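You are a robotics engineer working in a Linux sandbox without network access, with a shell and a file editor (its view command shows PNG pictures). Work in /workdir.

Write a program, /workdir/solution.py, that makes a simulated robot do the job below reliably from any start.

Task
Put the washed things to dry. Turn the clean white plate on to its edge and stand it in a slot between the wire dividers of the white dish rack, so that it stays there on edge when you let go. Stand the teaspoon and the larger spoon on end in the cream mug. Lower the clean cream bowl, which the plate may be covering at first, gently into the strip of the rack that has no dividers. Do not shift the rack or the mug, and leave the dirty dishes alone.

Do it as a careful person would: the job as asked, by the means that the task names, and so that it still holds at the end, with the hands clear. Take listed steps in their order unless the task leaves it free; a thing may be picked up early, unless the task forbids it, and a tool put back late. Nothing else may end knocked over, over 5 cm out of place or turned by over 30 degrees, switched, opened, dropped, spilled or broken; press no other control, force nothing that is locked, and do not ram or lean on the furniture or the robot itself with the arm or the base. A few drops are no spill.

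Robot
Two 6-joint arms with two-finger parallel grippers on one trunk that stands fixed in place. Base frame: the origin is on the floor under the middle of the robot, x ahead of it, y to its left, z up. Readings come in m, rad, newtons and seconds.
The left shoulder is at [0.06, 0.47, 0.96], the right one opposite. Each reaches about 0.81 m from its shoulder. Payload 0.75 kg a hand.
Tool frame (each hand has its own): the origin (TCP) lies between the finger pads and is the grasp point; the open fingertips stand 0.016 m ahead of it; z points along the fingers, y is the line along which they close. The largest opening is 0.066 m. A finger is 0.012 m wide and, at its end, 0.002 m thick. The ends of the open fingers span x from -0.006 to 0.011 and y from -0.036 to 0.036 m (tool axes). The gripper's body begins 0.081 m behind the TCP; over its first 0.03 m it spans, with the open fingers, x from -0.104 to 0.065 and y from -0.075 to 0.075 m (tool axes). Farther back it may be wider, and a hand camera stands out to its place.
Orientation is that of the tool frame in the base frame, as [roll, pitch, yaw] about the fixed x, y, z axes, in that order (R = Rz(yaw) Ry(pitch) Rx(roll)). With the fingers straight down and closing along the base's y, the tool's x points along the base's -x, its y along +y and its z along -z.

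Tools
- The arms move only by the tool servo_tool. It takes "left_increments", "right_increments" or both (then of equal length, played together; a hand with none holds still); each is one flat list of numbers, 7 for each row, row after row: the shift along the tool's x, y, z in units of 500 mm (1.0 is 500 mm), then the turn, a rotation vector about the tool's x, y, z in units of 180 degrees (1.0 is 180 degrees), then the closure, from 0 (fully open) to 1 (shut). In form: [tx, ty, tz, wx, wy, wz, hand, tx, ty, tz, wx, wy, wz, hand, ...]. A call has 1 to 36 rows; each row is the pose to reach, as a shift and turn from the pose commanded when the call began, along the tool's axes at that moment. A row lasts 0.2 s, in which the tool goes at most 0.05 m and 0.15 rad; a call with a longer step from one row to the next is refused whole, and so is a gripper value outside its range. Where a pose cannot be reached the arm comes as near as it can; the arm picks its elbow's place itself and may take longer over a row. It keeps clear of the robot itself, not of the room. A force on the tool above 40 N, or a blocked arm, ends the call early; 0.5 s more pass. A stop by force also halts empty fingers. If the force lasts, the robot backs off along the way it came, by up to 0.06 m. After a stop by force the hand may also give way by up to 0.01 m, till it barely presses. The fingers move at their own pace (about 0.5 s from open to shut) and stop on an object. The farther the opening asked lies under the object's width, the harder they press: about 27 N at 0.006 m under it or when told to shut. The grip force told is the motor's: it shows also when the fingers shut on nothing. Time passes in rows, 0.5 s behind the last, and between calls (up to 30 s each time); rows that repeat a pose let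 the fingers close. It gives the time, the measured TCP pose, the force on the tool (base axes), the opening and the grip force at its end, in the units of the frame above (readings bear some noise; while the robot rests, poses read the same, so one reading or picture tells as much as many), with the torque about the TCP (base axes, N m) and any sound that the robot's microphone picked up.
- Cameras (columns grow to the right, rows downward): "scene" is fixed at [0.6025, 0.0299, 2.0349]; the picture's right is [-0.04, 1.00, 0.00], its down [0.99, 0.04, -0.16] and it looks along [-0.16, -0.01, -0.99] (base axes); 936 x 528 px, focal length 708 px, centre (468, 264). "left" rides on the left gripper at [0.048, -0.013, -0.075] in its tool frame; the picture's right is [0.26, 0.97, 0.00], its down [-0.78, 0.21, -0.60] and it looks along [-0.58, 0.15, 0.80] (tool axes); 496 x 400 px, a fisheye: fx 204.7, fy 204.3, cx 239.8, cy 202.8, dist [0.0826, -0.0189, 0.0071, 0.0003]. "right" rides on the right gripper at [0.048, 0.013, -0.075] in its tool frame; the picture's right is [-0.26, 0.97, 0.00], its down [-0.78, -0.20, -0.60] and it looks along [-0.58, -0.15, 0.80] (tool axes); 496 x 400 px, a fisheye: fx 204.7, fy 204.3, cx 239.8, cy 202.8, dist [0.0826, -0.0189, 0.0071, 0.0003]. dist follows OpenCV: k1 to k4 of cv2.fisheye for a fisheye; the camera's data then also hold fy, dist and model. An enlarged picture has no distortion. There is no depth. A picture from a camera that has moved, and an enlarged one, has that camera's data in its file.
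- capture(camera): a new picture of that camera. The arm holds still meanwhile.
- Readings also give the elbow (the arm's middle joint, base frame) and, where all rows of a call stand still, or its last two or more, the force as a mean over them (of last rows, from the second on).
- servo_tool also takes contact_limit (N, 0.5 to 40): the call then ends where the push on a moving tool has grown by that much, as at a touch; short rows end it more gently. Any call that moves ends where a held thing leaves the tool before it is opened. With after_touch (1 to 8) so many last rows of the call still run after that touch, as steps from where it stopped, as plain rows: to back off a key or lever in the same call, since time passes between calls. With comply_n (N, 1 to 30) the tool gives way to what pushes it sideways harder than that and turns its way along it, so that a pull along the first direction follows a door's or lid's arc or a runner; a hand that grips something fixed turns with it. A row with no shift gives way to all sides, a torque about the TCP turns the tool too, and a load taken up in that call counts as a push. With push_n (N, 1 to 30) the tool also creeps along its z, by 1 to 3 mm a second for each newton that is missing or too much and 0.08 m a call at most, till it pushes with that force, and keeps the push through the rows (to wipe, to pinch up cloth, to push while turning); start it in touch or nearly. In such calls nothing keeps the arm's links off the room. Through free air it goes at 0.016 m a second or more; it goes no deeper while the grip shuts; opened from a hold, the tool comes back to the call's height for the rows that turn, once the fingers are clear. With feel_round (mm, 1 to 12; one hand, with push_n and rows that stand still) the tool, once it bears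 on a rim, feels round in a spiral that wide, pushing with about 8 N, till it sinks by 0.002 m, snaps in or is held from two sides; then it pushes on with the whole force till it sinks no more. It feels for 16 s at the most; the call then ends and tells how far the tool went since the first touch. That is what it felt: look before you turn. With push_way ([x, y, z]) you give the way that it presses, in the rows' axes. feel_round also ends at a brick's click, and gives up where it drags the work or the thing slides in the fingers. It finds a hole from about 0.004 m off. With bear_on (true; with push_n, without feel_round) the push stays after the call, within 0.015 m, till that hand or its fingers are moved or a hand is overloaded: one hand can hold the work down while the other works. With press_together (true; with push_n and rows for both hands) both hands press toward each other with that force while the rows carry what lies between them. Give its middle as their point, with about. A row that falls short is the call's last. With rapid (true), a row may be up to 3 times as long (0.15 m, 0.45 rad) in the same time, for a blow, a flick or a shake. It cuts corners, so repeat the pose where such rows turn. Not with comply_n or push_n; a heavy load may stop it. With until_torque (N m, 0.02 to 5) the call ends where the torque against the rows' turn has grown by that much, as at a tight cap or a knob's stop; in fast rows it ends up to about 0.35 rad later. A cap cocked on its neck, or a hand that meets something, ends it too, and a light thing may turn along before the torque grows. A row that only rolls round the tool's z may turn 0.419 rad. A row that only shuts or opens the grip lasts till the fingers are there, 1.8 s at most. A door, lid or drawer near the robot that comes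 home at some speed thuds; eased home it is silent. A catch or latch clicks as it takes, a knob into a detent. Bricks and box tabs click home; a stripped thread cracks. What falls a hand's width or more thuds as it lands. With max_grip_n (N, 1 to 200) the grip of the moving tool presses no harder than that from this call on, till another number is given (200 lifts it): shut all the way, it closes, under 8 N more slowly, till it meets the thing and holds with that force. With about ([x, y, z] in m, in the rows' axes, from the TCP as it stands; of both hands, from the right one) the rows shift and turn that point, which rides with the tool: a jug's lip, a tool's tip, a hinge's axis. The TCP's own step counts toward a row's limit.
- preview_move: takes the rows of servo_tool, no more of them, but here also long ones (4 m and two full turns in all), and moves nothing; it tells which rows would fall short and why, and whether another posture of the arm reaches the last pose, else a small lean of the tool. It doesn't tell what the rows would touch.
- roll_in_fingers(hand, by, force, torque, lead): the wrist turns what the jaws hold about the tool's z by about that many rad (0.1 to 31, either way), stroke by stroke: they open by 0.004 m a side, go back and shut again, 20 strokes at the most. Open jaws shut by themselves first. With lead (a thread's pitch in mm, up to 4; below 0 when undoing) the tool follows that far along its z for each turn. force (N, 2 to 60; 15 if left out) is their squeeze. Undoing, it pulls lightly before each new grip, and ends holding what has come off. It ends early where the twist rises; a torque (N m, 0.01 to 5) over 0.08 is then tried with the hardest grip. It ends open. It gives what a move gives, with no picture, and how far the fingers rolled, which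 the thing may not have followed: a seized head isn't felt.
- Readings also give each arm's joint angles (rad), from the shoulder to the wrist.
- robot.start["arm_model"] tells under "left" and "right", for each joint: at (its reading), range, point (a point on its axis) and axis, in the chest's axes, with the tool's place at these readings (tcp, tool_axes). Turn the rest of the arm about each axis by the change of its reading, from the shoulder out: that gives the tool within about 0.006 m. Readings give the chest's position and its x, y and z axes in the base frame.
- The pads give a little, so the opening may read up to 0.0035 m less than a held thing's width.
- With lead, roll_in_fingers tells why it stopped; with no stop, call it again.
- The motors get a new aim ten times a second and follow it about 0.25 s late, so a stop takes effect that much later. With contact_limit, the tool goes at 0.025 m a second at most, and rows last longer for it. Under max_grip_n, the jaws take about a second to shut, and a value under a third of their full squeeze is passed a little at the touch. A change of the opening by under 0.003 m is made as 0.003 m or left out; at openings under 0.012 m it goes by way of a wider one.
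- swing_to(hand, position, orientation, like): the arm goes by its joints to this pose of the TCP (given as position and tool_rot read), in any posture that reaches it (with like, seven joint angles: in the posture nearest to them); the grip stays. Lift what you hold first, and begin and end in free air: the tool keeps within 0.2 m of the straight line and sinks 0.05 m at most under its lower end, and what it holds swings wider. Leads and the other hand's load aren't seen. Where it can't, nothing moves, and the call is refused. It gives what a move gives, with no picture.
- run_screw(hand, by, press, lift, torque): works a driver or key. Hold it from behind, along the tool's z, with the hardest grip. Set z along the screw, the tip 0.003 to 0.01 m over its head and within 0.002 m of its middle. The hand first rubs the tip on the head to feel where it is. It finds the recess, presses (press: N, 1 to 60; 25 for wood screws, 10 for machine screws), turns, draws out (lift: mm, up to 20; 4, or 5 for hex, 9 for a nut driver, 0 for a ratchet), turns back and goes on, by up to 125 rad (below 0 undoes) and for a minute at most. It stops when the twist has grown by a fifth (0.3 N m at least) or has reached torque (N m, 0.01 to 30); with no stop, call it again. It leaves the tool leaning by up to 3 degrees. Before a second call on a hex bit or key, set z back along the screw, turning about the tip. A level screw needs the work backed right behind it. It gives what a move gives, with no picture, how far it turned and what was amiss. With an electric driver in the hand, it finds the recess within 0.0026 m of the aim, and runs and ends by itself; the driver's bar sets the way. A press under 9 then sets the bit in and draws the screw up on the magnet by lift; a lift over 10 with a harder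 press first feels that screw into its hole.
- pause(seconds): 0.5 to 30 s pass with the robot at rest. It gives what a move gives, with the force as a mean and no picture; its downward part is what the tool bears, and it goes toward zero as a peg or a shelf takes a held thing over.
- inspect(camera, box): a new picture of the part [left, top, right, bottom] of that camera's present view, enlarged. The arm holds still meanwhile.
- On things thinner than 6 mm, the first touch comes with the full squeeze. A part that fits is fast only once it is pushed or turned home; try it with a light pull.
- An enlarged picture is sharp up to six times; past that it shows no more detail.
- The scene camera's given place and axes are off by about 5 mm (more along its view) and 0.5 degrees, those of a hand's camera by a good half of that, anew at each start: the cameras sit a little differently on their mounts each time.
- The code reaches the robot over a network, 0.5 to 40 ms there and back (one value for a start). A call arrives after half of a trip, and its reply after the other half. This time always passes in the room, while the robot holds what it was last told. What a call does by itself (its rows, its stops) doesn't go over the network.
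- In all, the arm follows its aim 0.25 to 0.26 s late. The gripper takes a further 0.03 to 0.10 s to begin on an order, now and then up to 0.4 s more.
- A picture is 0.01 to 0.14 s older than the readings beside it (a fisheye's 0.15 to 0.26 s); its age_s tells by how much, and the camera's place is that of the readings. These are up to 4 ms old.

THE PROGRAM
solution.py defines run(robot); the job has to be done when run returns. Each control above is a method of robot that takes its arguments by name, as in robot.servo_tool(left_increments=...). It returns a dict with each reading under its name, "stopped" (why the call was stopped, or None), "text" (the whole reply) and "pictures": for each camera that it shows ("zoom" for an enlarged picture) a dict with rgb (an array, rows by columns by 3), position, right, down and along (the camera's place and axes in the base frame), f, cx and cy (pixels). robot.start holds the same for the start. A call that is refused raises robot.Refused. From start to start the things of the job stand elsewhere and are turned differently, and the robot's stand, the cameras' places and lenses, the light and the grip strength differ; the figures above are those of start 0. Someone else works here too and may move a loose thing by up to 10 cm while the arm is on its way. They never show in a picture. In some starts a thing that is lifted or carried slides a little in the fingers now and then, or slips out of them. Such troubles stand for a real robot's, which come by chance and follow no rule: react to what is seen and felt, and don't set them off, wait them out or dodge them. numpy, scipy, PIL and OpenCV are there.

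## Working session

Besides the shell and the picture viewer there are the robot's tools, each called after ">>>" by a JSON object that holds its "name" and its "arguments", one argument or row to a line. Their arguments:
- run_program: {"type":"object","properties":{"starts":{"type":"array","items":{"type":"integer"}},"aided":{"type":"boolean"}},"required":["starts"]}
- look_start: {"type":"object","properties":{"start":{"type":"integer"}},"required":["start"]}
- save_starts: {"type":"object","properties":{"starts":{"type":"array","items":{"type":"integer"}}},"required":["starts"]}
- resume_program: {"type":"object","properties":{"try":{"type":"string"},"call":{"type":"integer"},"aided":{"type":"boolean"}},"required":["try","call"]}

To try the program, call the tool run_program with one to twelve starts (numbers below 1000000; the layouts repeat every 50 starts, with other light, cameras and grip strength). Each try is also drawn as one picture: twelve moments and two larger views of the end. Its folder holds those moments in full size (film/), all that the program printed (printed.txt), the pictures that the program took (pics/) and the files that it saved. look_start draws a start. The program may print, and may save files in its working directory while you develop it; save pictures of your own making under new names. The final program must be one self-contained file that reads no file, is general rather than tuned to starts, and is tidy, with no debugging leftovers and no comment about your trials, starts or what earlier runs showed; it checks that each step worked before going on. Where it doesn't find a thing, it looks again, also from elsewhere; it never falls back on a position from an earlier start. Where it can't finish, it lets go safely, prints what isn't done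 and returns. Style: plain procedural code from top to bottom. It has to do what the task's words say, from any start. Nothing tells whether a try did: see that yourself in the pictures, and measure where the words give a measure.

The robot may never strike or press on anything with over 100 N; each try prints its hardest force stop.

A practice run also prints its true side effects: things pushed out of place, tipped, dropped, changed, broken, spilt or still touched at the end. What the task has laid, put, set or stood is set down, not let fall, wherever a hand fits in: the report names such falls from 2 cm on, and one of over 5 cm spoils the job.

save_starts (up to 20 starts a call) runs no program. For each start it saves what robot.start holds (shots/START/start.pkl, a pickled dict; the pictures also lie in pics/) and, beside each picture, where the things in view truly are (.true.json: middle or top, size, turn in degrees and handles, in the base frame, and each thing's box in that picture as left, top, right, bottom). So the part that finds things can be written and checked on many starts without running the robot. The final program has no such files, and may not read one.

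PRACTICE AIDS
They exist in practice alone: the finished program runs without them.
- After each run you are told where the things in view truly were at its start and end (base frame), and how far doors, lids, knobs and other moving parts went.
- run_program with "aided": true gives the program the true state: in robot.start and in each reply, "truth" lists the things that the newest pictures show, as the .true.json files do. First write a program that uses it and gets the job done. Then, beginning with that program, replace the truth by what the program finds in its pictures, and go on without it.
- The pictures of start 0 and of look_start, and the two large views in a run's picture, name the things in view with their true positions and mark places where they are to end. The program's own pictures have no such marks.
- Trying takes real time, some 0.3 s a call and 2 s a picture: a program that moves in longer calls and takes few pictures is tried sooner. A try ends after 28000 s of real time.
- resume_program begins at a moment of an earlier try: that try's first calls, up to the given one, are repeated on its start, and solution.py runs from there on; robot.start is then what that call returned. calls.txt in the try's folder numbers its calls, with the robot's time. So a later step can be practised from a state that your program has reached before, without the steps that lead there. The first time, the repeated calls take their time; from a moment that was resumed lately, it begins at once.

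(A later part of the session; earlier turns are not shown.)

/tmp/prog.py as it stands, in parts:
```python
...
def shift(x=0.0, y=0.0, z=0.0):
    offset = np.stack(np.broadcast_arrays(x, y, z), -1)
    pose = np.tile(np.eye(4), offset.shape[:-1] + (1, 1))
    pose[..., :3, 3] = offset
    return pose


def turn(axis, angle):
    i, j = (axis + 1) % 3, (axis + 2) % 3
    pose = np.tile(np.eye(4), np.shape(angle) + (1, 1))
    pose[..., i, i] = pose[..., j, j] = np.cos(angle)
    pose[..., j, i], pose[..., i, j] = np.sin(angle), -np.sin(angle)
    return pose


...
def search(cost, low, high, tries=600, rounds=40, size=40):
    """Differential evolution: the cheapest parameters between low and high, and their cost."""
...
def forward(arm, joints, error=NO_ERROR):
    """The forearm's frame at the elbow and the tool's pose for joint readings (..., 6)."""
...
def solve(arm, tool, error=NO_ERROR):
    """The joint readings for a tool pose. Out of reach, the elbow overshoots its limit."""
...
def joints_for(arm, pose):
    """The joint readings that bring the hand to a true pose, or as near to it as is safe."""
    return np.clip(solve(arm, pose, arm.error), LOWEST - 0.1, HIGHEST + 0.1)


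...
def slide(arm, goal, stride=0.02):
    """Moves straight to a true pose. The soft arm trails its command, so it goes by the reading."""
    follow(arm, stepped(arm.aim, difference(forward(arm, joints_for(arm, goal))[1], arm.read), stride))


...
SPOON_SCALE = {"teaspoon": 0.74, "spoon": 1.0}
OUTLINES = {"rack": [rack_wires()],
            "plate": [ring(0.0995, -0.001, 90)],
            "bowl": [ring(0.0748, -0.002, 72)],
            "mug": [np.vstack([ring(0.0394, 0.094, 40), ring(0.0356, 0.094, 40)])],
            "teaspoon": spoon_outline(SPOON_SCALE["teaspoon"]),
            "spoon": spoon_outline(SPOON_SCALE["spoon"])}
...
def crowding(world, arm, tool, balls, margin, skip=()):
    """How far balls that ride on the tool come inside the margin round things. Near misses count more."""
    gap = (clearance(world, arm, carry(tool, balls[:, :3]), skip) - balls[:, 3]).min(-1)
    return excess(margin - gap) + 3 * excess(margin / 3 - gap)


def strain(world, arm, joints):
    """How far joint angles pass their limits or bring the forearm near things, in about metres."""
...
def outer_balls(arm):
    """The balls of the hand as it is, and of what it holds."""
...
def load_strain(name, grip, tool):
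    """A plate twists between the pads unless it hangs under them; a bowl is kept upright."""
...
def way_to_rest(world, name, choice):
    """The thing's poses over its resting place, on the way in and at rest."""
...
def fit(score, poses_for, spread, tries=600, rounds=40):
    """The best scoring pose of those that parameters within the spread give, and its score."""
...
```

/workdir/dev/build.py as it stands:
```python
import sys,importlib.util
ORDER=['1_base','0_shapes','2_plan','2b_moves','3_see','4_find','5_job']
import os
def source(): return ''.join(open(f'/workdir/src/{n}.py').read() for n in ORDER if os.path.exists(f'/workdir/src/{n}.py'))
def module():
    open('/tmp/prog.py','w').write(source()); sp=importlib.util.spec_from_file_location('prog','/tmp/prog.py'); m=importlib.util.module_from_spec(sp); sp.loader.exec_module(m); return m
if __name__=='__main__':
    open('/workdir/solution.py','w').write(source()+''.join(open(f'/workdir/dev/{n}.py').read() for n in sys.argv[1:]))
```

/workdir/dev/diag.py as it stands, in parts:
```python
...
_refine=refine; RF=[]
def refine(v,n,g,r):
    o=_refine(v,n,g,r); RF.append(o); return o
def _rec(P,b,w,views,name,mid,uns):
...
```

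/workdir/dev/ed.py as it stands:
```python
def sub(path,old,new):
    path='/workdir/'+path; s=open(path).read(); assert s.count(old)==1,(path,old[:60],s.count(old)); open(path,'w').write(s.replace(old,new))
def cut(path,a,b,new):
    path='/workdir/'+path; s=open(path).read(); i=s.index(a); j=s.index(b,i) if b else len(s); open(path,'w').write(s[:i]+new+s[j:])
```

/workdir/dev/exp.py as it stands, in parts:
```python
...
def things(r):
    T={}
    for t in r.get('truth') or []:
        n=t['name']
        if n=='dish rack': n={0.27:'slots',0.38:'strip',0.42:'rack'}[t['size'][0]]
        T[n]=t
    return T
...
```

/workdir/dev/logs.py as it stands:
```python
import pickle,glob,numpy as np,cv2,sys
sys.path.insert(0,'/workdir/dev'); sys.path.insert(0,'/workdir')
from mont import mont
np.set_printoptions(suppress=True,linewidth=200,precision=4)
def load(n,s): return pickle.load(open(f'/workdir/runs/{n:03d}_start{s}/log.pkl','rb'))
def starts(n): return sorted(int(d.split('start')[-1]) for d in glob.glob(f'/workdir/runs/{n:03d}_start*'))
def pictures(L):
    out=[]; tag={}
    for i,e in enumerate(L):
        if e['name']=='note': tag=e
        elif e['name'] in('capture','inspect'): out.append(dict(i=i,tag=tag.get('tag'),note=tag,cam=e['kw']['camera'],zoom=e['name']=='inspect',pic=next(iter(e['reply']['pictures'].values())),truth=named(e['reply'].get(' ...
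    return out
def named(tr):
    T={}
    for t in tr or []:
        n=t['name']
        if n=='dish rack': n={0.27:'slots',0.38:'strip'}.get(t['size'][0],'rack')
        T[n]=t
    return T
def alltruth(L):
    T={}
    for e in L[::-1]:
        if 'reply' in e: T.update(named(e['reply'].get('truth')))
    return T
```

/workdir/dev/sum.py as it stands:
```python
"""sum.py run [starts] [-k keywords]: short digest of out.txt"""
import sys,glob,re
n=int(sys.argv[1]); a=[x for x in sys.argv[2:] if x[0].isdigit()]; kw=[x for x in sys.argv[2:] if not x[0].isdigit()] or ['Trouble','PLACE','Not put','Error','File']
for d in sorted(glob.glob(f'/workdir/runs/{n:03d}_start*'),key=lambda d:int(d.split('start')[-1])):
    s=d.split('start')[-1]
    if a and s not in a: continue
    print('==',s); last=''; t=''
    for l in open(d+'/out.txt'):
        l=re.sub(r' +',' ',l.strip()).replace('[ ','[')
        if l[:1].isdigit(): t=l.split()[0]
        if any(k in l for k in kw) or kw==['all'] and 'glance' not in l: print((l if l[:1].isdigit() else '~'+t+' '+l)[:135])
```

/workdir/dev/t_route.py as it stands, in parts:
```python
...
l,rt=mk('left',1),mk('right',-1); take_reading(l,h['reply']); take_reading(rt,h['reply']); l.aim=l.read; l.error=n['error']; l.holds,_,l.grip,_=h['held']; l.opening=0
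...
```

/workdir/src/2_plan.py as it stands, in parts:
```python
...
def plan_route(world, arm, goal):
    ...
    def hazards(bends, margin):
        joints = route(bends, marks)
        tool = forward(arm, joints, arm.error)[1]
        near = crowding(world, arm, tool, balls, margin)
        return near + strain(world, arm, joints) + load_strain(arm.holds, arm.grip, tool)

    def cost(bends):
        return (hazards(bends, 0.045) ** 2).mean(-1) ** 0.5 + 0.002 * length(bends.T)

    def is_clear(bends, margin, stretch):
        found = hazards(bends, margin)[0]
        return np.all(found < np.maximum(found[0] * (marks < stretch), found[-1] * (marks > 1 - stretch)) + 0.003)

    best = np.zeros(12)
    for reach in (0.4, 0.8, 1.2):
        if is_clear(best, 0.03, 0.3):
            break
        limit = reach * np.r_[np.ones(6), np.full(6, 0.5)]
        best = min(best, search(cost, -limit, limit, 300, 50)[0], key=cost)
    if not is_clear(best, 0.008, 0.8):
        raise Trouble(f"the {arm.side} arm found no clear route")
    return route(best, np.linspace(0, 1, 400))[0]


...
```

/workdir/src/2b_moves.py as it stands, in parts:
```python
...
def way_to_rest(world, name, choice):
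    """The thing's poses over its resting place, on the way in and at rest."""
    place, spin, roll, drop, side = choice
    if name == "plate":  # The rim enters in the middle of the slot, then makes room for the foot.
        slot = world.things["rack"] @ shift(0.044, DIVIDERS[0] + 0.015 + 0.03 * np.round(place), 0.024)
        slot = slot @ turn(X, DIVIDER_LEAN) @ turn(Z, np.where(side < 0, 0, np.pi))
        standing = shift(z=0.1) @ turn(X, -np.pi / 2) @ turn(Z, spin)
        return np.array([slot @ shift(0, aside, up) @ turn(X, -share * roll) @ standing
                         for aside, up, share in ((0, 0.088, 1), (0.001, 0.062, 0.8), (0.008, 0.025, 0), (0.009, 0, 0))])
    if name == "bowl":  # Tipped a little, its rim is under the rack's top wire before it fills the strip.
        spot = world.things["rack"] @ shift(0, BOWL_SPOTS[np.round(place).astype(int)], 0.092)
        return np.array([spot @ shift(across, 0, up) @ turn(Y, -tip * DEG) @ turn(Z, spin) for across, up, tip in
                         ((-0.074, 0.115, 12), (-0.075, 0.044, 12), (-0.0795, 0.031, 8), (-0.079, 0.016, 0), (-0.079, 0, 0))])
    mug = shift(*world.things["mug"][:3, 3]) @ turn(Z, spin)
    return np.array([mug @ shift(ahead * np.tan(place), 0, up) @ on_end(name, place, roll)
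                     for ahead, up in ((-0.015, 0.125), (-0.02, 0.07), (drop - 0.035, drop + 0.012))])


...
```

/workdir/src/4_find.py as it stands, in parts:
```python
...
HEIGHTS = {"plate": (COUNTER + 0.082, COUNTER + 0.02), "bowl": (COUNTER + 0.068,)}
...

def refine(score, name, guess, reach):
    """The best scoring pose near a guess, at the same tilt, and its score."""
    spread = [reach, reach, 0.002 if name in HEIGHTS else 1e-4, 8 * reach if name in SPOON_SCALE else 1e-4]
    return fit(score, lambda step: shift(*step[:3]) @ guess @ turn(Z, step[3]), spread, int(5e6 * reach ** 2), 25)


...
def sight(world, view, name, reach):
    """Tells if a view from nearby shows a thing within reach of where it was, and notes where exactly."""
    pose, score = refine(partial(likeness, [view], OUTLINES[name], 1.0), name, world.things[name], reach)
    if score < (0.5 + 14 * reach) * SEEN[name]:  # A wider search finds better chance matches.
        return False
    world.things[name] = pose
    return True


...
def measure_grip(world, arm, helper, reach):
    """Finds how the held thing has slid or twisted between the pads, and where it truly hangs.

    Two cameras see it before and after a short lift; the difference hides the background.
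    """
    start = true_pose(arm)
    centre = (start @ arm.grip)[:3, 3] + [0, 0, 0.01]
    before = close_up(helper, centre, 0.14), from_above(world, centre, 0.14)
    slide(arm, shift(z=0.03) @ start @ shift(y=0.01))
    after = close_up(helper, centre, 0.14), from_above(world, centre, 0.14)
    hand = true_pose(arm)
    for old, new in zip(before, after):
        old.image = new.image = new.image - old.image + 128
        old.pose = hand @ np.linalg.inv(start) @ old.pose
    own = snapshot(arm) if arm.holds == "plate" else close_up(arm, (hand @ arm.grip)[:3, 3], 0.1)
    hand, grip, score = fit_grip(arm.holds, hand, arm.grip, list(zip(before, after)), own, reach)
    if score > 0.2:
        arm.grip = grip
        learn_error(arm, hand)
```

```bash
cd /workdir && python3 dev/sum.py 23 13 all | sed -n 10,24p | cut -c1-110; python3 - <<'E'
import sys; sys.path.insert(0,'/workdir/dev')
from t_hand import *
L=load(23,13)
for i in range(160,190):
    e=L[i]
    if e['name']=='servo_tool':
        r=e['reply']; t=named(r.get('truth')).get('teaspoon',{})
        print(i,np.round(r['right_position'],4),np.round(r['right_wrist_force']),r['right_gripper_width'],t.get('centre'),t.get('yaw'))
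E
cat dev/t_route.py | head -30
```

```text
56 short pick [-0. -0. -0.] w 0.036
67 choose 0.014 [7.95 0.75 0.21 0. -0.33]
85 grip plate 0.43 [-0. -0. -4.] [-1. -1. 1.] hand [1. 1. -1.] err [-1 2 -1]
118 short put [1. -1. 2.] w 0.0039
140 IN PLACE plate 0.39 err [2 5 -1] true [0.505, 0.096, 1.02] 81
158 recognise mug 3 best 0.73 other 0.36 [0.557 -0.39 0.9 ] tilt 0 err [2 1 1]
158 recognise spoon 3 best 0.53 other 0.41 [0.372 -0.401 0.9 ] tilt 0 err [7 1 0]
158 recognise teaspoon 3 best 0.56 other 0.44 [0.453 -0.498 0.9 ] tilt 0 err [3 1 0]
158 choose 0.002 [-0.03 -0. 0.16 0. -1. 0.18 1.49 -0.01 0. 0. ]
162 sight teaspoon 0.50 True [-5. 2. 0.] 0deg err [-2 3 0]
166 sight teaspoon 0.45 True [0. -1. -0.] 0deg err [-46 28 0]
188 short pick [-0. 1. -3.] w 0.022
~188 Trouble: the fingers did not get the teaspoon
210 recognise mug 3 best 0.75 other 0.37 [0.556 -0.391 0.9 ] tilt 0 err [2 1 1]
210 recognise spoon 3 best 0.50 other 0.38 [0.369 -0.402 0.9 ] tilt 0 err [4 0 0]
162 [ 0.4055 -0.5004  1.0083] [12. -1.  2.] 0.022 [0.444, -0.492, 0.907] 10.0
163 [ 0.4087 -0.4996  0.9551] [ 1. -1.  6.] 0.022 [0.488, -0.518, 0.907] 5.0
166 [ 0.409  -0.4997  0.9521] [ 0. -1.  6.] 0.022 [0.488, -0.517, 0.907] 5.0
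167 [ 0.4093 -0.4987  0.9494] [-2. -1.  5.] 0.022 [0.488, -0.517, 0.907] 5.0
168 [ 0.409  -0.4986  0.9463] [-5.  0.  2.] 0.022 [0.488, -0.517, 0.907] 5.0
169 [ 0.4099 -0.4988  0.9438] [-6.  1.  3.] 0.022 [0.488, -0.517, 0.907] 5.0
170 [ 0.4119 -0.4994  0.9437] [-2. -0.  5.] 0.022 [0.488, -0.517, 0.907] 5.0
171 [ 0.4111 -0.4993  0.9413] [ 1. -1.  6.] 0.022 [0.488, -0.517, 0.907] 5.0
172 [ 0.4099 -0.499   0.9379] [-8.  2. -1.] 0.022 [0.488, -0.517, 0.907] 5.0
173 [ 0.4098 -0.4993  0.9356] [-8.  1.  2.] 0.022 [0.488, -0.517, 0.907] 5.0
174 [ 0.4112 -0.4996  0.9333] [-10.   1.   1.] 0.022 [0.488, -0.517, 0.907] 5.0
175 [ 0.4126 -0.4991  0.9314] [-12.   0.   0.] 0.022 [0.488, -0.517, 0.907] 5.0
176 [ 0.4162 -0.4989  0.9319] [-0.  0.  6.] 0.022 [0.488, -0.517, 0.907] 5.0
177 [ 0.4143 -0.4993  0.9299] [-2.  0.  2.] 0.022 [0.488, -0.517, 0.907] 5.0
178 [ 0.413  -0.4992  0.9282] [-1.  0.  2.] 0.022 [0.488, -0.517, 0.907] 5.0
179 [ 0.4126 -0.499   0.9266] [ 0. -1.  6.] 0.022 [0.488, -0.517, 0.907] 5.0
180 [ 0.4129 -0.4982  0.9251] [0. 0. 7.] 0.022 [0.488, -0.517, 0.907] 5.0
181 [ 0.4127 -0.4981  0.9233] [-1.  0.  5.] 0.022 [0.488, -0.517, 0.907] 5.0
182 [ 0.4131 -0.4985  0.9203] [-4.  2.  5.] 0.022 [0.488, -0.517, 0.907] 5.0
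183 [ 0.4153 -0.4993  0.9188] [3. 1. 6.] 0.022 [0.488, -0.517, 0.907] 5.0
184 [ 0.4152 -0.4995  0.9182] [-5.  3.  4.] 0.022 [0.488, -0.517, 0.907] 5.0
185 [ 0.4153 -0.4996  0.9181] [-8.  1.  7.] 0.0221 [0.488, -0.517, 0.907] 5.0
186 [ 0.4153 -0.4996  0.9181] [-2.  1. 10.] 0.0221 [0.488, -0.517, 0.907] 5.0
187 [ 0.4152 -0.4995  0.9182] [-8. -0. -3.] 0.022 [0.488, -0.517, 0.907] 5.0
188 [ 0.4151 -0.4987  0.9183] [-0.  1.  2.] 0.0 [0.488, -0.517, 0.907] 5.0
189 [ 0.4154 -0.4989  0.9183] [-1. -1.  3.] 0.022 [0.488, -0.517, 0.907] 5.0
import sys; sys.path.insert(0,'/workdir/dev')
from show import *
r,s,i=map(int,sys.argv[1:4]); L=load(r,s)
n=[e for e in L[:i] if e['name']=='note' and 'things' in e and 'pick' in e['tag']][-1]; h=[e for e in L[:i+1] if 'held' in e][-1]
mk=lambda side,o:SimpleNamespace(side=side,outward=o,shoulder=np.array([.06,.47*o,.96]),error=NO_ERROR,opening=.066,width=0,holds=None,grip=None)
l,rt=mk('left',1),mk('right',-1); take_reading(l,h['reply']); take_reading(rt,h['reply']); l.aim=l.read; l.error=n['error']; l.holds,_,l.grip,_=h['held']; l.opening=0
w=SimpleNamespace(arms=[l,rt],things=n['things'],middle=np.r_[n['things']['rack'][:2,3],.9],left_limit=n['things']['plate'][1,3]+.19)
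def fol(arm,poses):
    J=solve(arm,poses); k=np.linspace(0,len(J)-1,7).astype(int); print('rows',len(J),'zmax %.2f'%poses[:,2,3].max(),'strain %.3f'%load_strain('plate',l.grip,poses).max()); print(np.c_[J[k],poses[k,:3,3]].round(2)) if '-v' in sys.argv else 0
S.follow=fol
for _ in range(int(sys.argv[4])):
    c,v=choose(partial(rest_cost,w,l,'plate',l.grip),REST_RANGE['plate']); print('%.4f'%v,c.round(2)); t=time.time()
    try: S.travel(w,l,way_to_rest(w,'plate',c)[0]@np.linalg.inv(l.grip))
    except Trouble as e: print(e)
    print('%.1fs'%(time.time()-t))
```

```bash
cd /workdir && cat >> dev/t_route.py <<'E'
if '-h' in sys.argv:
    goal=way_to_rest(w,'plate',c)[0]@np.linalg.inv(l.grip); ends=np.array([solve(l,l.aim),joints_for(l,goal)]); print(ends.round(2))
    J=ends[0]+np.linspace(0,1,12)[:,None]*(ends[1]-ends[0]); T=forward(l,J,l.error)[1]
    print(np.c_[crowding(w,l,T,outer_balls(l),.008),strain(w,l,J),load_strain('plate',l.grip,T),T[:,:3,3]].round(3).T)
E
OMP_NUM_THREADS=1 python3 dev/t_route.py 23 64 55 4 -h
```

```text
0.0021 [ 7.14  1.02  0.03  0.   -0.62]
rows 107 zmax 1.30 strain 0.007
4.5s
0.0021 [ 7.29  1.02  0.03  0.   -0.84]
the left arm found no clear route
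5.1s
0.0021 [ 7.25  1.02  0.03  0.   -0.67]
the left arm found no clear route
4.9s
0.0021 [ 7.    1.02  0.03  0.   -0.79]
the left arm found no clear route
5.0s
[[-0.41 -0.61  2.36  0.59  0.64 -2.41]
 [-0.67  0.05  1.14  0.07  1.36  2.58]]
[[0.    0.    0.009 0.034 0.049 0.035 0.078 0.081 0.064 0.039 0.006 0.   ]
 [0.    0.    0.    0.    0.    0.    0.    0.    0.    0.    0.    0.   ]
 [0.    0.    0.019 0.033 0.038 0.034 0.023 0.006 0.    0.    0.    0.   ]
 [0.365 0.378 0.39  0.4   0.409 0.416 0.422 0.426 0.428 0.428 0.426 0.422]
 [0.419 0.405 0.389 0.371 0.353 0.333 0.312 0.29  0.268 0.246 0.224 0.202]
 [1.049 1.068 1.085 1.102 1.117 1.131 1.145 1.157 1.168 1.179 1.189 1.197]]
```

```bash
cd /workdir && python3 - <<'E'
import sys; sys.path.insert(0,'/workdir/dev')
from ed import *
P='src/2_plan.py'; F='src/4_find.py'; M='src/2b_moves.py'
sub(P,'return near + strain(world, arm, joints) + load_strain(arm.holds, arm.grip, tool)','return near + strain(world, arm, joints) + 2 * load_strain(arm.holds, arm.grip, tool)')
sub(P,'for reach in (0.4, 0.8, 1.2):','for reach, rounds in ((0.4, 50), (0.8, 100), (1.2, 150)):')
sub(P,'search(cost, -limit, limit, 300, 50)[0]','search(cost, -limit, limit, 600, rounds)[0]')
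sub(P,'found[-1] * (marks > 1 - stretch)) + 0.003)','found[-1] * (marks > 1 - stretch)) + 0.005)')
sub(F,'''def refine(score, name, guess, reach):
    """The best scoring pose near a guess, at the same tilt, and its score."""
    spread = [reach, reach, 0.002 if name in HEIGHTS else 1e-4, 8 * reach if name in SPOON_SCALE else 1e-4]
    return fit(score, lambda step: shift(*step[:3]) @ guess @ turn(Z, step[3]), spread, int(5e6 * reach ** 2), 25)
''','''def refine(score, name, guess, reach, rise=0.002):
    """The best scoring pose near a guess, at the same tilt, and its score."""
    spread = [reach, reach, rise if name in HEIGHTS else 1e-4, 8 * reach if name in SPOON_SCALE else 1e-4]
    tries = int(2e6 * reach * (2 * reach + 5 * rise))
    return fit(score, lambda step: shift(*step[:3]) @ guess @ turn(Z, step[3]), spread, tries, 25)
''')
sub(F,'''    pose, score = refine(partial(likeness, [view], OUTLINES[name], 1.0), name, world.things[name], reach)
''','''    rise = reach if name == "plate" else 0.002  # Only the plate is neared from the side, which shows its height.
    pose, score = refine(partial(likeness, [view], OUTLINES[name], 1.0), name, world.things[name], reach, rise)
''')
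sub(M,'(-0.0795, 0.031, 8), (-0.079, 0.016, 0), (-0.079, 0, 0)','(-0.0815, 0.031, 8), (-0.0805, 0.016, 0), (-0.08, 0, 0)')
sub(F,'slide(arm, shift(z=0.03) @ start @ shift(y=0.01))','slide(arm, shift(-0.025, 0, 0.02) @ start)')
sub('dev/diag.py','''def refine(v,n,g,r):
    o=_refine(v,n,g,r)''','''def refine(*a):
    o=_refine(*a)''')
E
OMP_NUM_THREADS=1 python3 dev/t_route.py 23 64 55 6 | grep -v "^0\."| tr '\n' ' ' & OMP_NUM_THREADS=1 python3 dev/t_route.py 22 6 58 6 | grep -v "^0\." > /tmp/o.txt; wait; echo; cat /tmp/o.txt | tr '\n' ' '
```

```text
the left arm found no clear route 11.0s rows 114 zmax 1.31 strain 0.005 10.4s rows 120 zmax 1.31 strain 0.004 10.5s rows 120 zmax 1.33 strain 0.004 10.9s rows 119 zmax 1.30 strain 0.004 9.8s rows 122 zmax 1.30 strain 0.005 9.9s 
rows 70 zmax 1.31 strain 0.003 5.4s rows 71 zmax 1.32 strain 0.003 5.3s rows 75 zmax 1.31 strain 0.003 5.3s rows 71 zmax 1.32 strain 0.003 5.7s rows 73 zmax 1.32 strain 0.003 5.4s rows 75 zmax 1.33 strain 0.002 5.5s 
```

```bash
cd /workdir && python3 dev/build.py diag
```

```text
(no output)
```

>>> {"name": "run_program", "arguments": {
  "starts": [15,66,67,18,19,20,21],
  "aided": true
}}

```text
start 15: the program ran to its end; ended at 1150 s after 925 calls; force stops 0; side effects: none; picture: runs/024_start15/film.png
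truly, at the start (base frame, m): side plate middle [0.46, 0.38, 0.972], turned -90.0 degrees; dish rack top [0.448, 0.04, 0.924], turned -90.0 degrees; teaspoon middle [0.357, -0.255, 0.907], turned 8.0 degrees; drying mug top [0.478, -0.418, 0.907], turned -96.0 degrees; spoon middle [0.309, -0.345, 0.909], turned -180.0 degrees; dish rack top [0.317, 0.0, 0.924], turned -90.0 degrees; mug middle [0.476, -0.436, 0.947], turned -96.0 degrees; dish rack middle [0.4, 0.0, 0.963], turned -90.0 degrees; dish cloth middle [0.39, -0.747, 0.904], its own corners [[0.253, -0.63, 0.903], [0.267, -0.881, 0.904], [0.526, -0.867, 0.905], [0.509, -0.611, 0.903]], 100% lying open; front ring knob middle [0.613, -0.359, 0.913], turned to 0.0 degrees (shut 0.0, open 270.0)
truly, at the end (base frame, m): side plate middle [0.452, 0.114, 1.02], turned -8.0 degrees; dish rack top [0.448, 0.037, 0.924], turned -90.0 degrees; teaspoon middle [0.482, -0.396, 0.97], turned -117.0 degrees; drying mug top [0.478, -0.418, 0.907], turned -96.0 degrees; spoon middle [0.423, -0.38, 0.909], turned 55.0 degrees; cereal bowl middle [0.323, -0.059, 0.958], turned 179.0 degrees; dish rack top [0.317, -0.003, 0.924], turned -90.0 degrees; mug middle [0.476, -0.436, 0.947], turned -96.0 degrees; spray bottle middle [0.4, 0.655, 1.035], turned -10.0 degrees; front ring knob middle [0.613, -0.359, 0.913], turned to 0.0 degrees (shut 0.0, open 270.0)
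truly, parts that move: front ring knob turns from 0 (shut) to 270 (open) degrees: 0 at the start, 0 to 0 on the way, 0 at the end; dishwasher program dial turns from 0 (shut) to 240 (open) degrees: 0 at the start, 0 to 0 on the way, 0 at the end; spray bottle trigger turns from 0 (shut) to 20 (open) degrees: -0 at the start, -0 to -0 on the way, -0 at the end; back ring knob turns from 0 (shut) to 270 (open) degrees: 0 at the start, 0 to 0 on the way, 0 at the end; kitchen scale tare button slides from 0 (shut) to 2 (open) mm: -0 at the start, -0 to -0 on the way, -0 at the end; top drawer slides from 0 (shut) to 475 (open) mm: 0 at the start, 0 to 0 on the way, 0 at the end; kettle switch turns from 0 (shut) to 14 (open) degrees: 0 at the start, 0 to 0 on the way, 0 at the end; second drawer slides from 0 (shut) to 475 (open) mm: 0 at the start, 0 to 0 on the way, 0 at the end

start 66: the program ran to its end; ended at 580 s after 465 calls; force stops 0; side effects: none; picture: runs/024_start66/film.png
truly, at the start (base frame, m): side plate middle [0.46, 0.33, 0.972], turned -90.0 degrees; dish rack top [0.44, -0.021, 0.924], turned -89.0 degrees; teaspoon middle [0.359, -0.5, 0.907], turned 102.0 degrees; spoon middle [0.309, -0.395, 0.909], turned -180.0 degrees; cereal bowl middle [0.46, 0.33, 0.934], turned -90.0 degrees; dish rack top [0.31, -0.064, 0.924], turned -89.0 degrees; spray bottle trigger middle [0.364, 0.611, 1.125], turned to -0.0 degrees (shut 0.0, open 20.0); spray bottle middle [0.4, 0.605, 1.035], turned -10.0 degrees; mug middle [0.485, -0.403, 0.947], turned -12.0 degrees; kitchen scale tare button middle [0.299, 0.715, 0.919], slid to -0.0 (shut 0.0, open 0.002); kitchen scale middle [0.385, 0.77, 0.909], turned -90.0 degrees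; front ring knob middle [0.613, -0.409, 0.913], turned to 0.0 degrees (shut 0.0, open 270.0); kettle switch middle [0.596, 0.668, 0.938], turned to 0.0 degrees (shut 0.0, open 14.0); dish cloth middle [0.39, -0.797, 0.904], its own corners [[0.253, -0.68, 0.903], [0.267, -0.931, 0.904], [0.526, -0.917, 0.905], [0.509, -0.661, 0.903]], 100% lying open; back ring knob middle [0.613, -0.289, 0.913], turned to 0.0 degrees (shut 0.0, open 270.0)
truly, at the end (base frame, m): side plate middle [0.429, 0.086, 1.021], turned -9.0 degrees; dish rack top [0.44, -0.021, 0.924], turned -89.0 degrees; teaspoon middle [0.479, -0.378, 0.972], turned -116.0 degrees; drying mug top [0.467, -0.399, 0.907], turned -12.0 degrees; spoon middle [0.455, -0.373, 0.984], turned -82.0 degrees; cereal bowl middle [0.315, -0.054, 0.958], turned -132.0 degrees; dish rack top [0.31, -0.064, 0.924], turned -89.0 degrees; spray bottle trigger middle [0.364, 0.611, 1.125], turned to -0.0 degrees (shut 0.0, open 20.0); mug middle [0.484, -0.403, 0.947], turned -12.0 degrees; spray bottle middle [0.4, 0.605, 1.035], turned -10.0 degrees; front ring knob middle [0.613, -0.409, 0.913], turned to 0.0 degrees (shut 0.0, open 270.0); dishwasher program dial middle [0.263, -0.463, 0.782], turned to 0.0 degrees (shut 0.0, open 240.0); cooker hood low fan button middle [0.604, -0.479, 1.562], slid to -0.0 (shut 0.0, open 0.002); cooker hood high fan button middle [0.604, -0.514, 1.562], slid to -0.0 (shut 0.0, open 0.002)
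truly, parts that move: spray bottle trigger turns from 0 (shut) to 20 (open) degrees: -0 at the start, -0 to -0 on the way, -0 at the end; kitchen scale tare button slides from 0 (shut) to 2 (open) mm: -0 at the start, -0 to -0 on the way, -0 at the end; front ring knob turns from 0 (shut) to 270 (open) degrees: 0 at the start, 0 to 0 on the way, 0 at the end; kettle switch turns from 0 (shut) to 14 (open) degrees: 0 at the start, 0 to 0 on the way, 0 at the end; back ring knob turns from 0 (shut) to 270 (open) degrees: 0 at the start, 0 to 0 on the way, 0 at the end; dishwasher program dial turns from 0 (shut) to 240 (open) degrees: 0 at the start, 0 to 0 on the way, 0 at the end; cooker hood light button slides from 0 (shut) to 2 (open) mm: -0 at the start, -0 to -0 on the way, -0 at the end; cooker hood low fan button slides from 0 (shut) to 2 (open) mm: -0 at the start, -0 to -0 on the way, -0 at the end

start 67: the program ran to its end; ended at 580 s after 453 calls; force stops 0; side effects: none; picture: runs/024_start67/film.png
truly, at the start (base frame, m): side plate middle [0.46, 0.38, 0.972], turned -90.0 degrees; teaspoon middle [0.37, -0.32, 0.907], turned -180.0 degrees; spoon middle [0.309, -0.345, 0.909], turned -180.0 degrees; cereal bowl middle [0.46, 0.38, 0.934], turned -90.0 degrees; dish rack top [0.316, -0.008, 0.924], turned -90.0 degrees; mug middle [0.48, -0.318, 0.947], turned -90.0 degrees; dish rack middle [0.399, -0.008, 0.963], turned -90.0 degrees; dishwasher program dial middle [0.263, -0.413, 0.782], turned to 0.0 degrees (shut 0.0, open 240.0); dish cloth middle [0.39, -0.747, 0.904], its own corners [[0.253, -0.63, 0.903], [0.267, -0.881, 0.904], [0.526, -0.867, 0.905], [0.509, -0.611, 0.903]], 100% lying open; dishwasher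 power button middle [0.272, -0.355, 0.776], slid to -0.0 (shut 0.0, open 0.002); front ring knob middle [0.613, -0.359, 0.913], turned to 0.0 degrees (shut 0.0, open 270.0)
truly, at the end (base frame, m): side plate middle [0.44, 0.109, 1.021], turned -13.0 degrees; dish rack top [0.447, 0.032, 0.924], turned -90.0 degrees; teaspoon middle [0.493, -0.279, 0.972], turned -139.0 degrees; drying mug top [0.481, -0.299, 0.907], turned -91.0 degrees; spoon middle [0.471, -0.272, 0.984], turned -83.0 degrees; cereal bowl middle [0.321, -0.072, 0.958], turned -178.0 degrees; dish rack top [0.316, -0.008, 0.924], turned -90.0 degrees; spray bottle trigger middle [0.364, 0.661, 1.125], turned to -0.0 degrees (shut 0.0, open 20.0); mug middle [0.481, -0.317, 0.947], turned -91.0 degrees; spray bottle middle [0.4, 0.655, 1.035], turned -10.0 degrees; front ring knob middle [0.613, -0.359, 0.913], turned to 0.0 degrees (shut 0.0, open 270.0); dishwasher program dial middle [0.263, -0.413, 0.782], turned to 0.0 degrees (shut 0.0, open 240.0)
truly, parts that move: dishwasher program dial turns from 0 (shut) to 240 (open) degrees: 0 at the start, 0 to 0 on the way, 0 at the end; dishwasher power button slides from 0 (shut) to 2 (open) mm: -0 at the start, -0 to -0 on the way, -0 at the end; front ring knob turns from 0 (shut) to 270 (open) degrees: 0 at the start, 0 to 0 on the way, 0 at the end; back ring knob turns from 0 (shut) to 270 (open) degrees: 0 at the start, 0 to 0 on the way, 0 at the end; spray bottle trigger turns from 0 (shut) to 20 (open) degrees: -0 at the start, -0 to -0 on the way, -0 at the end; kitchen scale tare button slides from 0 (shut) to 2 (open) mm: -0 at the start, -0 to -0 on the way, -0 at the end; top drawer slides from 0 (shut) to 475 (open) mm: 0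 at the start, 0 to 0 on the way, 0 at the end; second drawer slides from 0 (shut) to 475 (open) mm: 0 at the start, 0 to 0 on the way, 0 at the end

start 18: the program ran to its end; ended at 217 s after 144 calls; force stops 0; side effects: none; picture: runs/024_start18/film.png
truly, at the start (base frame, m): side plate middle [0.46, 0.33, 0.972], turned -90.0 degrees; dish rack top [0.433, -0.019, 0.924], turned -86.0 degrees; teaspoon middle [0.37, -0.37, 0.907], turned -180.0 degrees; spoon middle [0.309, -0.395, 0.909], turned -180.0 degrees; cereal bowl middle [0.46, 0.33, 0.934], turned -90.0 degrees; dish rack top [0.305, -0.068, 0.924], turned -86.0 degrees; spray bottle trigger middle [0.364, 0.611, 1.125], turned to -0.0 degrees (shut 0.0, open 20.0); spray bottle middle [0.4, 0.605, 1.035], turned -10.0 degrees; mug middle [0.493, -0.469, 0.947], turned 172.0 degrees; kitchen scale tare button middle [0.299, 0.715, 0.919], slid to -0.0 (shut 0.0, open 0.002); dishwasher program dial middle [0.263, -0.463, 0.782], turned to 0.0 degrees (shut 0.0, open 240.0); dishwasher power button middle [0.272, -0.405, 0.776], slid to -0.0 (shut 0.0, open 0.002); kitchen scale middle [0.385, 0.77, 0.909], turned -90.0 degrees; front ring knob middle [0.613, -0.409, 0.913], turned to 0.0 degrees (shut 0.0, open 270.0); kettle switch middle [0.596, 0.668, 0.938], turned to 0.0 degrees (shut 0.0, open 14.0); dish cloth middle [0.39, -0.797, 0.904], its own corners [[0.253, -0.68, 0.903], [0.267, -0.931, 0.904], [0.526, -0.917, 0.905], [0.509, -0.661, 0.903]], 100% lying open
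truly, at the end (base frame, m): side plate middle [0.392, 0.091, 1.015], turned -11.0 degrees; dish rack top [0.431, -0.018, 0.925], turned -86.0 degrees; teaspoon middle [0.37, -0.37, 0.907], turned -180.0 degrees; drying mug top [0.511, -0.471, 0.907], turned 172.0 degrees; spoon middle [0.309, -0.395, 0.909], turned -180.0 degrees; cereal bowl middle [0.483, 0.339, 0.934], turned -61.0 degrees; dish rack top [0.303, -0.068, 0.919], turned -86.0 degrees; spray bottle middle [0.4, 0.605, 1.035], turned -10.0 degrees; dish rack middle [0.384, -0.06, 0.963], turned -86.0 degrees; mug middle [0.493, -0.469, 0.947], turned 172.0 degrees; back ring knob middle [0.613, -0.289, 0.913], turned to 0.0 degrees (shut 0.0, open 270.0); front ring knob middle [0.613, -0.409, 0.913], turned to 0.0 degrees (shut 0.0, open 270.0); cooker hood light button middle [0.604, -0.429, 1.562], slid to -0.0 (shut 0.0, open 0.002)
truly, parts that move: spray bottle trigger turns from 0 (shut) to 20 (open) degrees: -0 at the start, -0 to -0 on the way, -0 at the end; kitchen scale tare button slides from 0 (shut) to 2 (open) mm: -0 at the start, -0 to -0 on the way, -0 at the end; dishwasher program dial turns from 0 (shut) to 240 (open) degrees: 0 at the start, 0 to 0 on the way, 0 at the end; dishwasher power button slides from 0 (shut) to 2 (open) mm: -0 at the start, -0 to -0 on the way, -0 at the end; front ring knob turns from 0 (shut) to 270 (open) degrees: 0 at the start, 0 to 0 on the way, 0 at the end; kettle switch turns from 0 (shut) to 14 (open) degrees: 0 at the start, 0 to 0 on the way, 0 at the end; back ring knob turns from 0 (shut) to 270 (open) degrees: 0 at the start, 0 to 0 on the way, 0 at the end; cooker hood light button slides from 0 (shut) to 2 (open) mm: -0 at the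 start, -0 to -0 on the way, -0 at the end
CRASH

start 19: the program ran to its end; ended at 644 s after 522 calls; force stops 0; side effects: none; picture: runs/024_start19/film.png
truly, at the start (base frame, m): side plate middle [0.46, 0.38, 0.972], turned -90.0 degrees; dish rack top [0.433, 0.057, 0.924], turned -96.0 degrees; teaspoon middle [0.356, -0.264, 0.907], turned 29.0 degrees; drying mug top [0.507, -0.299, 0.907], turned -99.0 degrees; spoon middle [0.309, -0.345, 0.909], turned -180.0 degrees; dish rack top [0.298, 0.03, 0.924], turned -96.0 degrees; dish rack middle [0.381, 0.022, 0.963], turned -96.0 degrees; mug middle [0.504, -0.317, 0.947], turned -99.0 degrees; dish cloth middle [0.39, -0.747, 0.904], its own corners [[0.253, -0.63, 0.903], [0.267, -0.881, 0.904], [0.526, -0.867, 0.905], [0.509, -0.611, 0.903]], 100% lying open; front ring knob middle [0.613, -0.359, 0.913], turned to 0.0 degrees (shut 0.0, open 270.0)
truly, at the end (base frame, m): side plate middle [0.434, 0.134, 1.02], turned -14.0 degrees; dish rack top [0.433, 0.057, 0.924], turned -96.0 degrees; teaspoon middle [0.506, -0.278, 0.97], turned -95.0 degrees; spoon middle [0.499, -0.273, 0.983], turned -79.0 degrees; cereal bowl middle [0.292, -0.092, 0.958], turned -146.0 degrees; dish rack top [0.298, 0.03, 0.924], turned -96.0 degrees; spray bottle middle [0.4, 0.655, 1.035], turned -10.0 degrees; mug middle [0.504, -0.317, 0.947], turned -98.0 degrees
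truly, parts that move: front ring knob turns from 0 (shut) to 270 (open) degrees: 0 at the start, 0 to 0 on the way, 0 at the end; dishwasher program dial turns from 0 (shut) to 240 (open) degrees: 0 at the start, 0 to 0 on the way, 0 at the end; spray bottle trigger turns from 0 (shut) to 20 (open) degrees: -0 at the start, -0 to -0 on the way, -0 at the end; kitchen scale tare button slides from 0 (shut) to 2 (open) mm: -0 at the start, -0 to -0 on the way, -0 at the end; back ring knob turns from 0 (shut) to 270 (open) degrees: 0 at the start, 0 to 0 on the way, 0 at the end; top drawer slides from 0 (shut) to 475 (open) mm: 0 at the start, 0 to 0 on the way, 0 at the end; kettle switch turns from 0 (shut) to 14 (open) degrees: 0 at the start, 0 to 0 on the way, 0 at the end; second drawer slides from 0 (shut) to 475 (open) mm: 0 at the start, 0 to 0 on the way, 0 at the end

start 20: the program ran to its end; ended at 561 s after 472 calls; force stops 0; side effects: none; picture: runs/024_start20/film.png
truly, at the start (base frame, m): side plate middle [0.51, 0.38, 0.972], turned -90.0 degrees; dish rack top [0.498, 0.04, 0.924], turned -90.0 degrees; teaspoon middle [0.415, -0.449, 0.907], turned -85.0 degrees; spoon middle [0.359, -0.345, 0.909], turned -180.0 degrees; dish rack top [0.367, 0.0, 0.924], turned -90.0 degrees; spray bottle trigger middle [0.414, 0.661, 1.125], turned to -0.0 degrees (shut 0.0, open 20.0); spray bottle middle [0.45, 0.655, 1.035], turned -10.0 degrees; mug middle [0.542, -0.391, 0.947], turned 91.0 degrees; kitchen scale tare button middle [0.349, 0.765, 0.919], slid to -0.0 (shut 0.0, open 0.002); dishwasher program dial middle [0.313, -0.413, 0.782], turned to 0.0 degrees (shut 0.0, open 240.0); dish cloth middle [0.44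, -0.747, 0.904], its own corners [[0.303, -0.63, 0.903], [0.317, -0.881, 0.904], [0.576, -0.867, 0.905], [0.559, -0.611, 0.903]], 100% lying open; kitchen scale middle [0.435, 0.82, 0.909], turned -90.0 degrees
truly, at the end (base frame, m): side plate middle [0.495, 0.147, 1.02], turned -8.0 degrees; dish rack top [0.495, 0.04, 0.924], turned -90.0 degrees; teaspoon middle [0.557, -0.393, 0.97], turned -88.0 degrees; drying mug top [0.542, -0.409, 0.907], turned 91.0 degrees; spoon middle [0.568, -0.412, 0.983], turned 177.0 degrees; cereal bowl middle [0.369, -0.025, 0.963], turned -180.0 degrees; dish rack top [0.364, 0.0, 0.924], turned -90.0 degrees; mug middle [0.542, -0.391, 0.947], turned 91.0 degrees; spray bottle middle [0.45, 0.655, 1.035], turned -10.0 degrees; front ring knob middle [0.663, -0.359, 0.913], turned to 0.0 degrees (shut 0.0, open 270.0); dishwasher program dial middle [0.313, -0.413, 0.782], turned to 0.0 degrees (shut 0.0, open 240.0)
truly, parts that move: spray bottle trigger turns from 0 (shut) to 20 (open) degrees: -0 at the start, -0 to -0 on the way, -0 at the end; kitchen scale tare button slides from 0 (shut) to 2 (open) mm: -0 at the start, -0 to -0 on the way, -0 at the end; dishwasher program dial turns from 0 (shut) to 240 (open) degrees: 0 at the start, 0 to 0 on the way, 0 at the end; dishwasher power button slides from 0 (shut) to 2 (open) mm: -0 at the start, -0 to -0 on the way, -0 at the end; back ring knob turns from 0 (shut) to 270 (open) degrees: 0 at the start, 0 to 0 on the way, 0 at the end; front ring knob turns from 0 (shut) to 270 (open) degrees: 0 at the start, 0 to 0 on the way, 0 at the end; top drawer slides from 0 (shut) to 475 (open) mm: 0 at the start, 0 to 0 on the way, 0 at the end; second drawer slides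 from 0 (shut) to 475 (open) mm: 0 at the start, 0 to 0 on the way, 0 at the end

start 21: the program ran to its end; ended at 637 s after 539 calls; force stops 0; side effects: none; picture: runs/024_start21/film.png
truly, at the start (base frame, m): side plate middle [0.46, 0.43, 0.972], turned -90.0 degrees; teaspoon middle [0.374, -0.237, 0.907], turned -177.0 degrees; drying mug top [0.504, -0.271, 0.907], turned -86.0 degrees; spoon middle [0.309, -0.295, 0.909], turned -180.0 degrees; cereal bowl middle [0.46, 0.43, 0.934], turned -90.0 degrees; dish rack top [0.317, 0.05, 0.924], turned -90.0 degrees; dish cloth middle [0.39, -0.697, 0.904], its own corners [[0.253, -0.58, 0.903], [0.267, -0.831, 0.904], [0.526, -0.817, 0.905], [0.509, -0.561, 0.903]], 100% lying open; mug middle [0.505, -0.289, 0.947], turned -86.0 degrees; dish rack middle [0.4, 0.05, 0.963], turned -90.0 degrees; front ring knob middle [0.613, -0.309, 0.913], turned to 0.0 degrees (shut 0.0, open 270.0); spray bottle trigger middle [0.364, 0.711, 1.125], turned to -0.0 degrees (shut 0.0, open 20.0)
truly, at the end (base frame, m): side plate middle [0.444, 0.167, 1.021], turned -10.0 degrees; dish rack top [0.448, 0.09, 0.924], turned -90.0 degrees; teaspoon middle [0.504, -0.252, 0.969], turned -94.0 degrees; drying mug top [0.504, -0.271, 0.907], turned -86.0 degrees; spoon middle [0.506, -0.251, 0.987], turned -97.0 degrees; cereal bowl middle [0.322, -0.068, 0.958], turned -148.0 degrees; dish rack top [0.316, 0.05, 0.924], turned -90.0 degrees; spray bottle middle [0.4, 0.705, 1.035], turned -10.0 degrees; mug middle [0.505, -0.289, 0.947], turned -86.0 degrees; front ring knob middle [0.613, -0.309, 0.913], turned to 0.0 degrees (shut 0.0, open 270.0); cooker hood low fan button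 middle [0.604, -0.379, 1.562], slid to -0.0 (shut 0.0, open 0.002); cooker hood light button middle [0.604, -0.329, 1.562], slid to -0.0 (shut 0.0, open 0.002); cooker hood high fan button middle [0.604, -0.414, 1.562], slid to -0.0 (shut 0.0, open 0.002); dishwasher program dial middle [0.263, -0.363, 0.782], turned to 0.0 degrees (shut 0.0, open 240.0)
truly, parts that move: front ring knob turns from 0 (shut) to 270 (open) degrees: 0 at the start, 0 to 0 on the way, 0 at the end; spray bottle trigger turns from 0 (shut) to 20 (open) degrees: -0 at the start, -0 to -0 on the way, -0 at the end; dishwasher program dial turns from 0 (shut) to 240 (open) degrees: 0 at the start, 0 to 0 on the way, 0 at the end; back ring knob turns from 0 (shut) to 270 (open) degrees: 0 at the start, 0 to 0 on the way, 0 at the end; cooker hood light button slides from 0 (shut) to 2 (open) mm: -0 at the start, -0 to -0 on the way, -0 at the end; cooker hood low fan button slides from 0 (shut) to 2 (open) mm: -0 at the start, -0 to -0 on the way, -0 at the end; cooker hood high fan button slides from 0 (shut) to 2 (open) mm: -0 at the start, -0 to -0 on the way, -0 at the end; kitchen scale tare button slides from 0 (shut) to 2 (open) mm: -0 at the start, -0 to -0 on the way, -0 at the end
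```

```bash
cd /workdir; python3 dev/sum.py 24 Trouble PLACE "Not put" Error " grip" | cut -c1-105; tail -14 runs/024_start18/out.txt | cut -c1-140
```

```text
== 15
76 grip plate 0.36 [0. 0. 7.] [2. -1. -0.] hand [1. 2. -1.] err [2 3 -5]
122 IN PLACE plate 0.37 err [0 3 -2] true [0.452, 0.114, 1.02] 81
~170 Trouble: the right arm stopped in row 1 (right hand): the held thing left the tool; the commanded po
~224 Trouble: the fingers did not get the teaspoon
~272 Trouble: the right arm stopped in row 5 (right hand): the held thing left the tool; the commanded po
437 grip teaspoon 0.25 [-1. 1. -6.] [-2. 39. -3.] hand [4. -5. -1.] err [-6 -40 7]
457 grip teaspoon 0.29 [-10. 3. -3.] [-3. 35. 4.] hand [1. 1. 1.] err [4 -18 37]
478 grip teaspoon 0.38 [8. -3. -1.] [2. -2. -2.] hand [8. -15. 1.] err [-1 -2 41]
~514 Trouble: the teaspoon did not go right down
537 grip teaspoon 0.27 [-6. -2. 4.] [1. 2. 1.] hand [-6. -13. 0.] err [-1 -22 39]
~570 Trouble: the teaspoon did not go right down
593 grip teaspoon 0.26 [-6. -0. 3.] [2. -6. 1.] hand [-3. -12. 2.] err [4 -36 39]
~625 Trouble: the teaspoon did not go right down
740 grip teaspoon 0.20 [-16. -1. 4.] [0. 4. -2.] hand [5. -2. -2.] err [9 1 -7]
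793 IN PLACE teaspoon 0.55 err [-26 -32 -1] true [0.479, -0.395, 0.97] 118
859 grip spoon 0.20 [0. 0. 0.] [0. 0. -0.] hand [0. 0. 0.] err [6 -15 -6]
918 IN PLACE spoon 0.57 err [38 -67 78] true [0.423, -0.38, 0.909] 17
985 grip bowl 0.52 [10. 2. 2.] [-2. 0. 2.] hand [2. -3. 5.] err [3 -3 1]
1004 grip bowl 0.55 [-2. 1. -3.] [1. -2. -1.] hand [2. -4. -2.] err [2 -3 -2]
1069 IN PLACE bowl 0.56 err [-1 5 1] true [0.323, -0.059, 0.958] 0
== 18
79 grip plate 0.39 [-0. -0. -12.] [-1. -0. 1.] hand [4. -0. -1.] err [0 1 0]
134 IN PLACE plate 0.43 err [4 2 3] true [0.392, 0.091, 1.015] 84
~177 Trouble: the mug is not to be seen
~177 KeyError: 'mug'
== 19
80 grip plate 0.33 [-0. -0. -3.] [-0. -4. -1.] hand [1. -1. -0.] err [1 -2 -2]
128 IN PLACE plate 0.36 err [0 2 -2] true [0.434, 0.134, 1.02] 81
212 grip teaspoon 0.34 [1. -1. 7.] [0. 3. 1.] hand [5. -1. 0.] err [3 -1 -7]
268 IN PLACE teaspoon 0.52 err [-26 -31 -3] true [0.505, -0.276, 0.971] 69
~301 Trouble: the right arm stopped in row 1 (right hand): the held thing left the tool; the commanded po
396 grip spoon 0.26 [-2. 0. 2.] [0. 7. 2.] hand [2. 2. -1.] err [5 -1 -7]
449 IN PLACE spoon 0.47 err [-1 -6 1] true [0.499, -0.273, 0.983] 55
515 grip bowl 0.50 [-7. -2. 4.] [1. 1. -2.] hand [-3. 3. -1.] err [2 -1 1]
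534 grip bowl 0.52 [0. -1. -3.] [0. -1. 1.] hand [-4. 3. -2.] err [1 0 -2]
605 IN PLACE bowl 0.60 err [1 3 -3] true [0.292, -0.092, 0.958] 0
== 20
77 grip plate 0.40 [-0. -0. 2.] [-1. -0. -0.] hand [2. 3. -0.] err [5 1 -8]
123 IN PLACE plate 0.39 err [-1 1 -2] true [0.501, 0.146, 1.02] 81
202 grip teaspoon 0.38 [-5. -1. 7.] [0. -1. 1.] hand [-2. 3. 1.] err [2 7 -5]
256 IN PLACE teaspoon 0.60 err [3 -2 -2] true [0.553, -0.391, 0.97] 67
322 grip spoon 0.36 [3. -2. 6.] [0. 3. 1.] hand [0. -4. -3.] err [6 -2 -7]
377 IN PLACE spoon 0.70 err [4 -1 -1] true [0.568, -0.412, 0.983] 56
441 grip bowl 0.56 [3. 2. -2.] [-0. -0. -2.] hand [-0. -2. -2.] err [0 -1 0]
~462 Trouble: the bowl did not go right down
481 grip bowl 0.52 [-3. 0. 5.] [-2. 1. 0.] hand [1. -1. -2.] err [3 -1 -3]
545 IN PLACE bowl 0.55 err [1 1 1] true [0.369, -0.025, 0.963] 8
== 21
78 grip plate 0.32 [0. 0. -2.] [-1. 0. 1.] hand [-1. 1. 5.] err [1 0 -1]
129 IN PLACE plate 0.36 err [0 3 -3] true [0.444, 0.167, 1.021] 81
298 grip teaspoon 0.35 [-2. -1. 6.] [3. -4. -0.] hand [5. 2. -1.] err [1 3 -5]
352 IN PLACE teaspoon 0.52 err [-14 -44 1] true [0.504, -0.249, 0.971] 68
418 grip spoon 0.26 [-8. -1. 10.] [1. -1. 1.] hand [5. 1. 0.] err [2 1 -7]
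474 IN PLACE spoon 0.64 err [3 1 -2] true [0.506, -0.251, 0.987] 60
541 grip bowl 0.53 [0. -1. 2.] [1. 0. -0.] hand [-5. -2. -5.] err [-1 -1 2]
608 IN PLACE bowl 0.54 err [0 4 -1] true [0.322, -0.068, 0.958] 0
== 66
82 grip plate 0.49 [0. -0. 5.] [2. 2. 2.] hand [2. -1. 5.] err [2 -1 -3]
136 IN PLACE plate 0.41 err [2 6 -1] true [0.43, 0.086, 1.021] 81
213 grip teaspoon 0.34 [-2. -0. 6.] [-2. -2. 1.] hand [-0. -2. 2.] err [4 1 -4]
267 IN PLACE teaspoon 0.43 err [0 -6 -3] true [0.473, -0.379, 0.97] 67
330 grip spoon 0.35 [-10. -0. 4.] [-2. -12. -4.] hand [1. 3. -1.] err [2 -6 -17]
384 IN PLACE spoon 0.49 err [0 -9 -3] true [0.455, -0.373, 0.984] 56
449 grip bowl 0.62 [8. 1. 3.] [-1. -1. -2.] hand [-1. -0. -1.] err [-1 2 -2]
468 grip bowl 0.62 [1. 1. 0.] [-1. -1. -0.] hand [1. -4. 5.] err [1 -2 3]
539 IN PLACE bowl 0.55 err [1 4 -1] true [0.315, -0.054, 0.958] 0
== 67
78 grip plate 0.44 [-0. -0. -6.] [-0. -2. 2.] hand [2. -2. 3.] err [-1 -1 0]
130 IN PLACE plate 0.28 err [3 0 5] true [0.44, 0.109, 1.021] 81
206 grip teaspoon 0.26 [1. -1. 1.] [-3. 3. 1.] hand [12. -12. -14.] err [7 -4 -6]
257 IN PLACE teaspoon 0.41 err [1 2 -4] true [0.493, -0.279, 0.972] 69
322 grip spoon 0.27 [9. -1. 2.] [1. 0. 0.] hand [4. 5. 2.] err [5 5 -2]
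379 IN PLACE spoon 0.54 err [1 -8 -6] true [0.471, -0.272, 0.984] 56
444 grip bowl 0.60 [5. 2. -2.] [4. -2. 3.] hand [3. -1. -2.] err [1 1 0]
463 grip bowl 0.54 [4. 2. 5.] [-2. -0. 2.] hand [2. 3. -1.] err [3 4 -2]
527 IN PLACE bowl 0.59 err [2 1 1] true [0.321, -0.072, 0.958] 0
    ~~~~~~~~~~^^^^^^^^^^^^^^^^^^
  File "solution.py", line 1178, in put_to_dry
    if attempt(move_to_place, world, arm, name):
       ~~~~~~~^^^^^^^^^^^^^^^^^^^^^^^^^^^^^^^^^
  File "solution.py", line 1149, in attempt
    return step(*arguments)
  File "solution.py", line 1159, in move_to_place
    if name in world.things and is_by_its_place(world, name):
                                ~~~~~~~~~~~~~~~^^^^^^^^^^^^^
  File "solution.py", line 1122, in is_by_its_place
    x, y, _ = (np.linalg.inv(world.things["rack" if name in HEIGHTS else "mug"]) @ world.things[name])[:3, 3]
                             ~~~~~~~~~~~~^^^^^^^^^^^^^^^^^^^^^^^^^^^^^^^^^^^^^^
KeyError: 'mug'
cpu 42 calls 180
```

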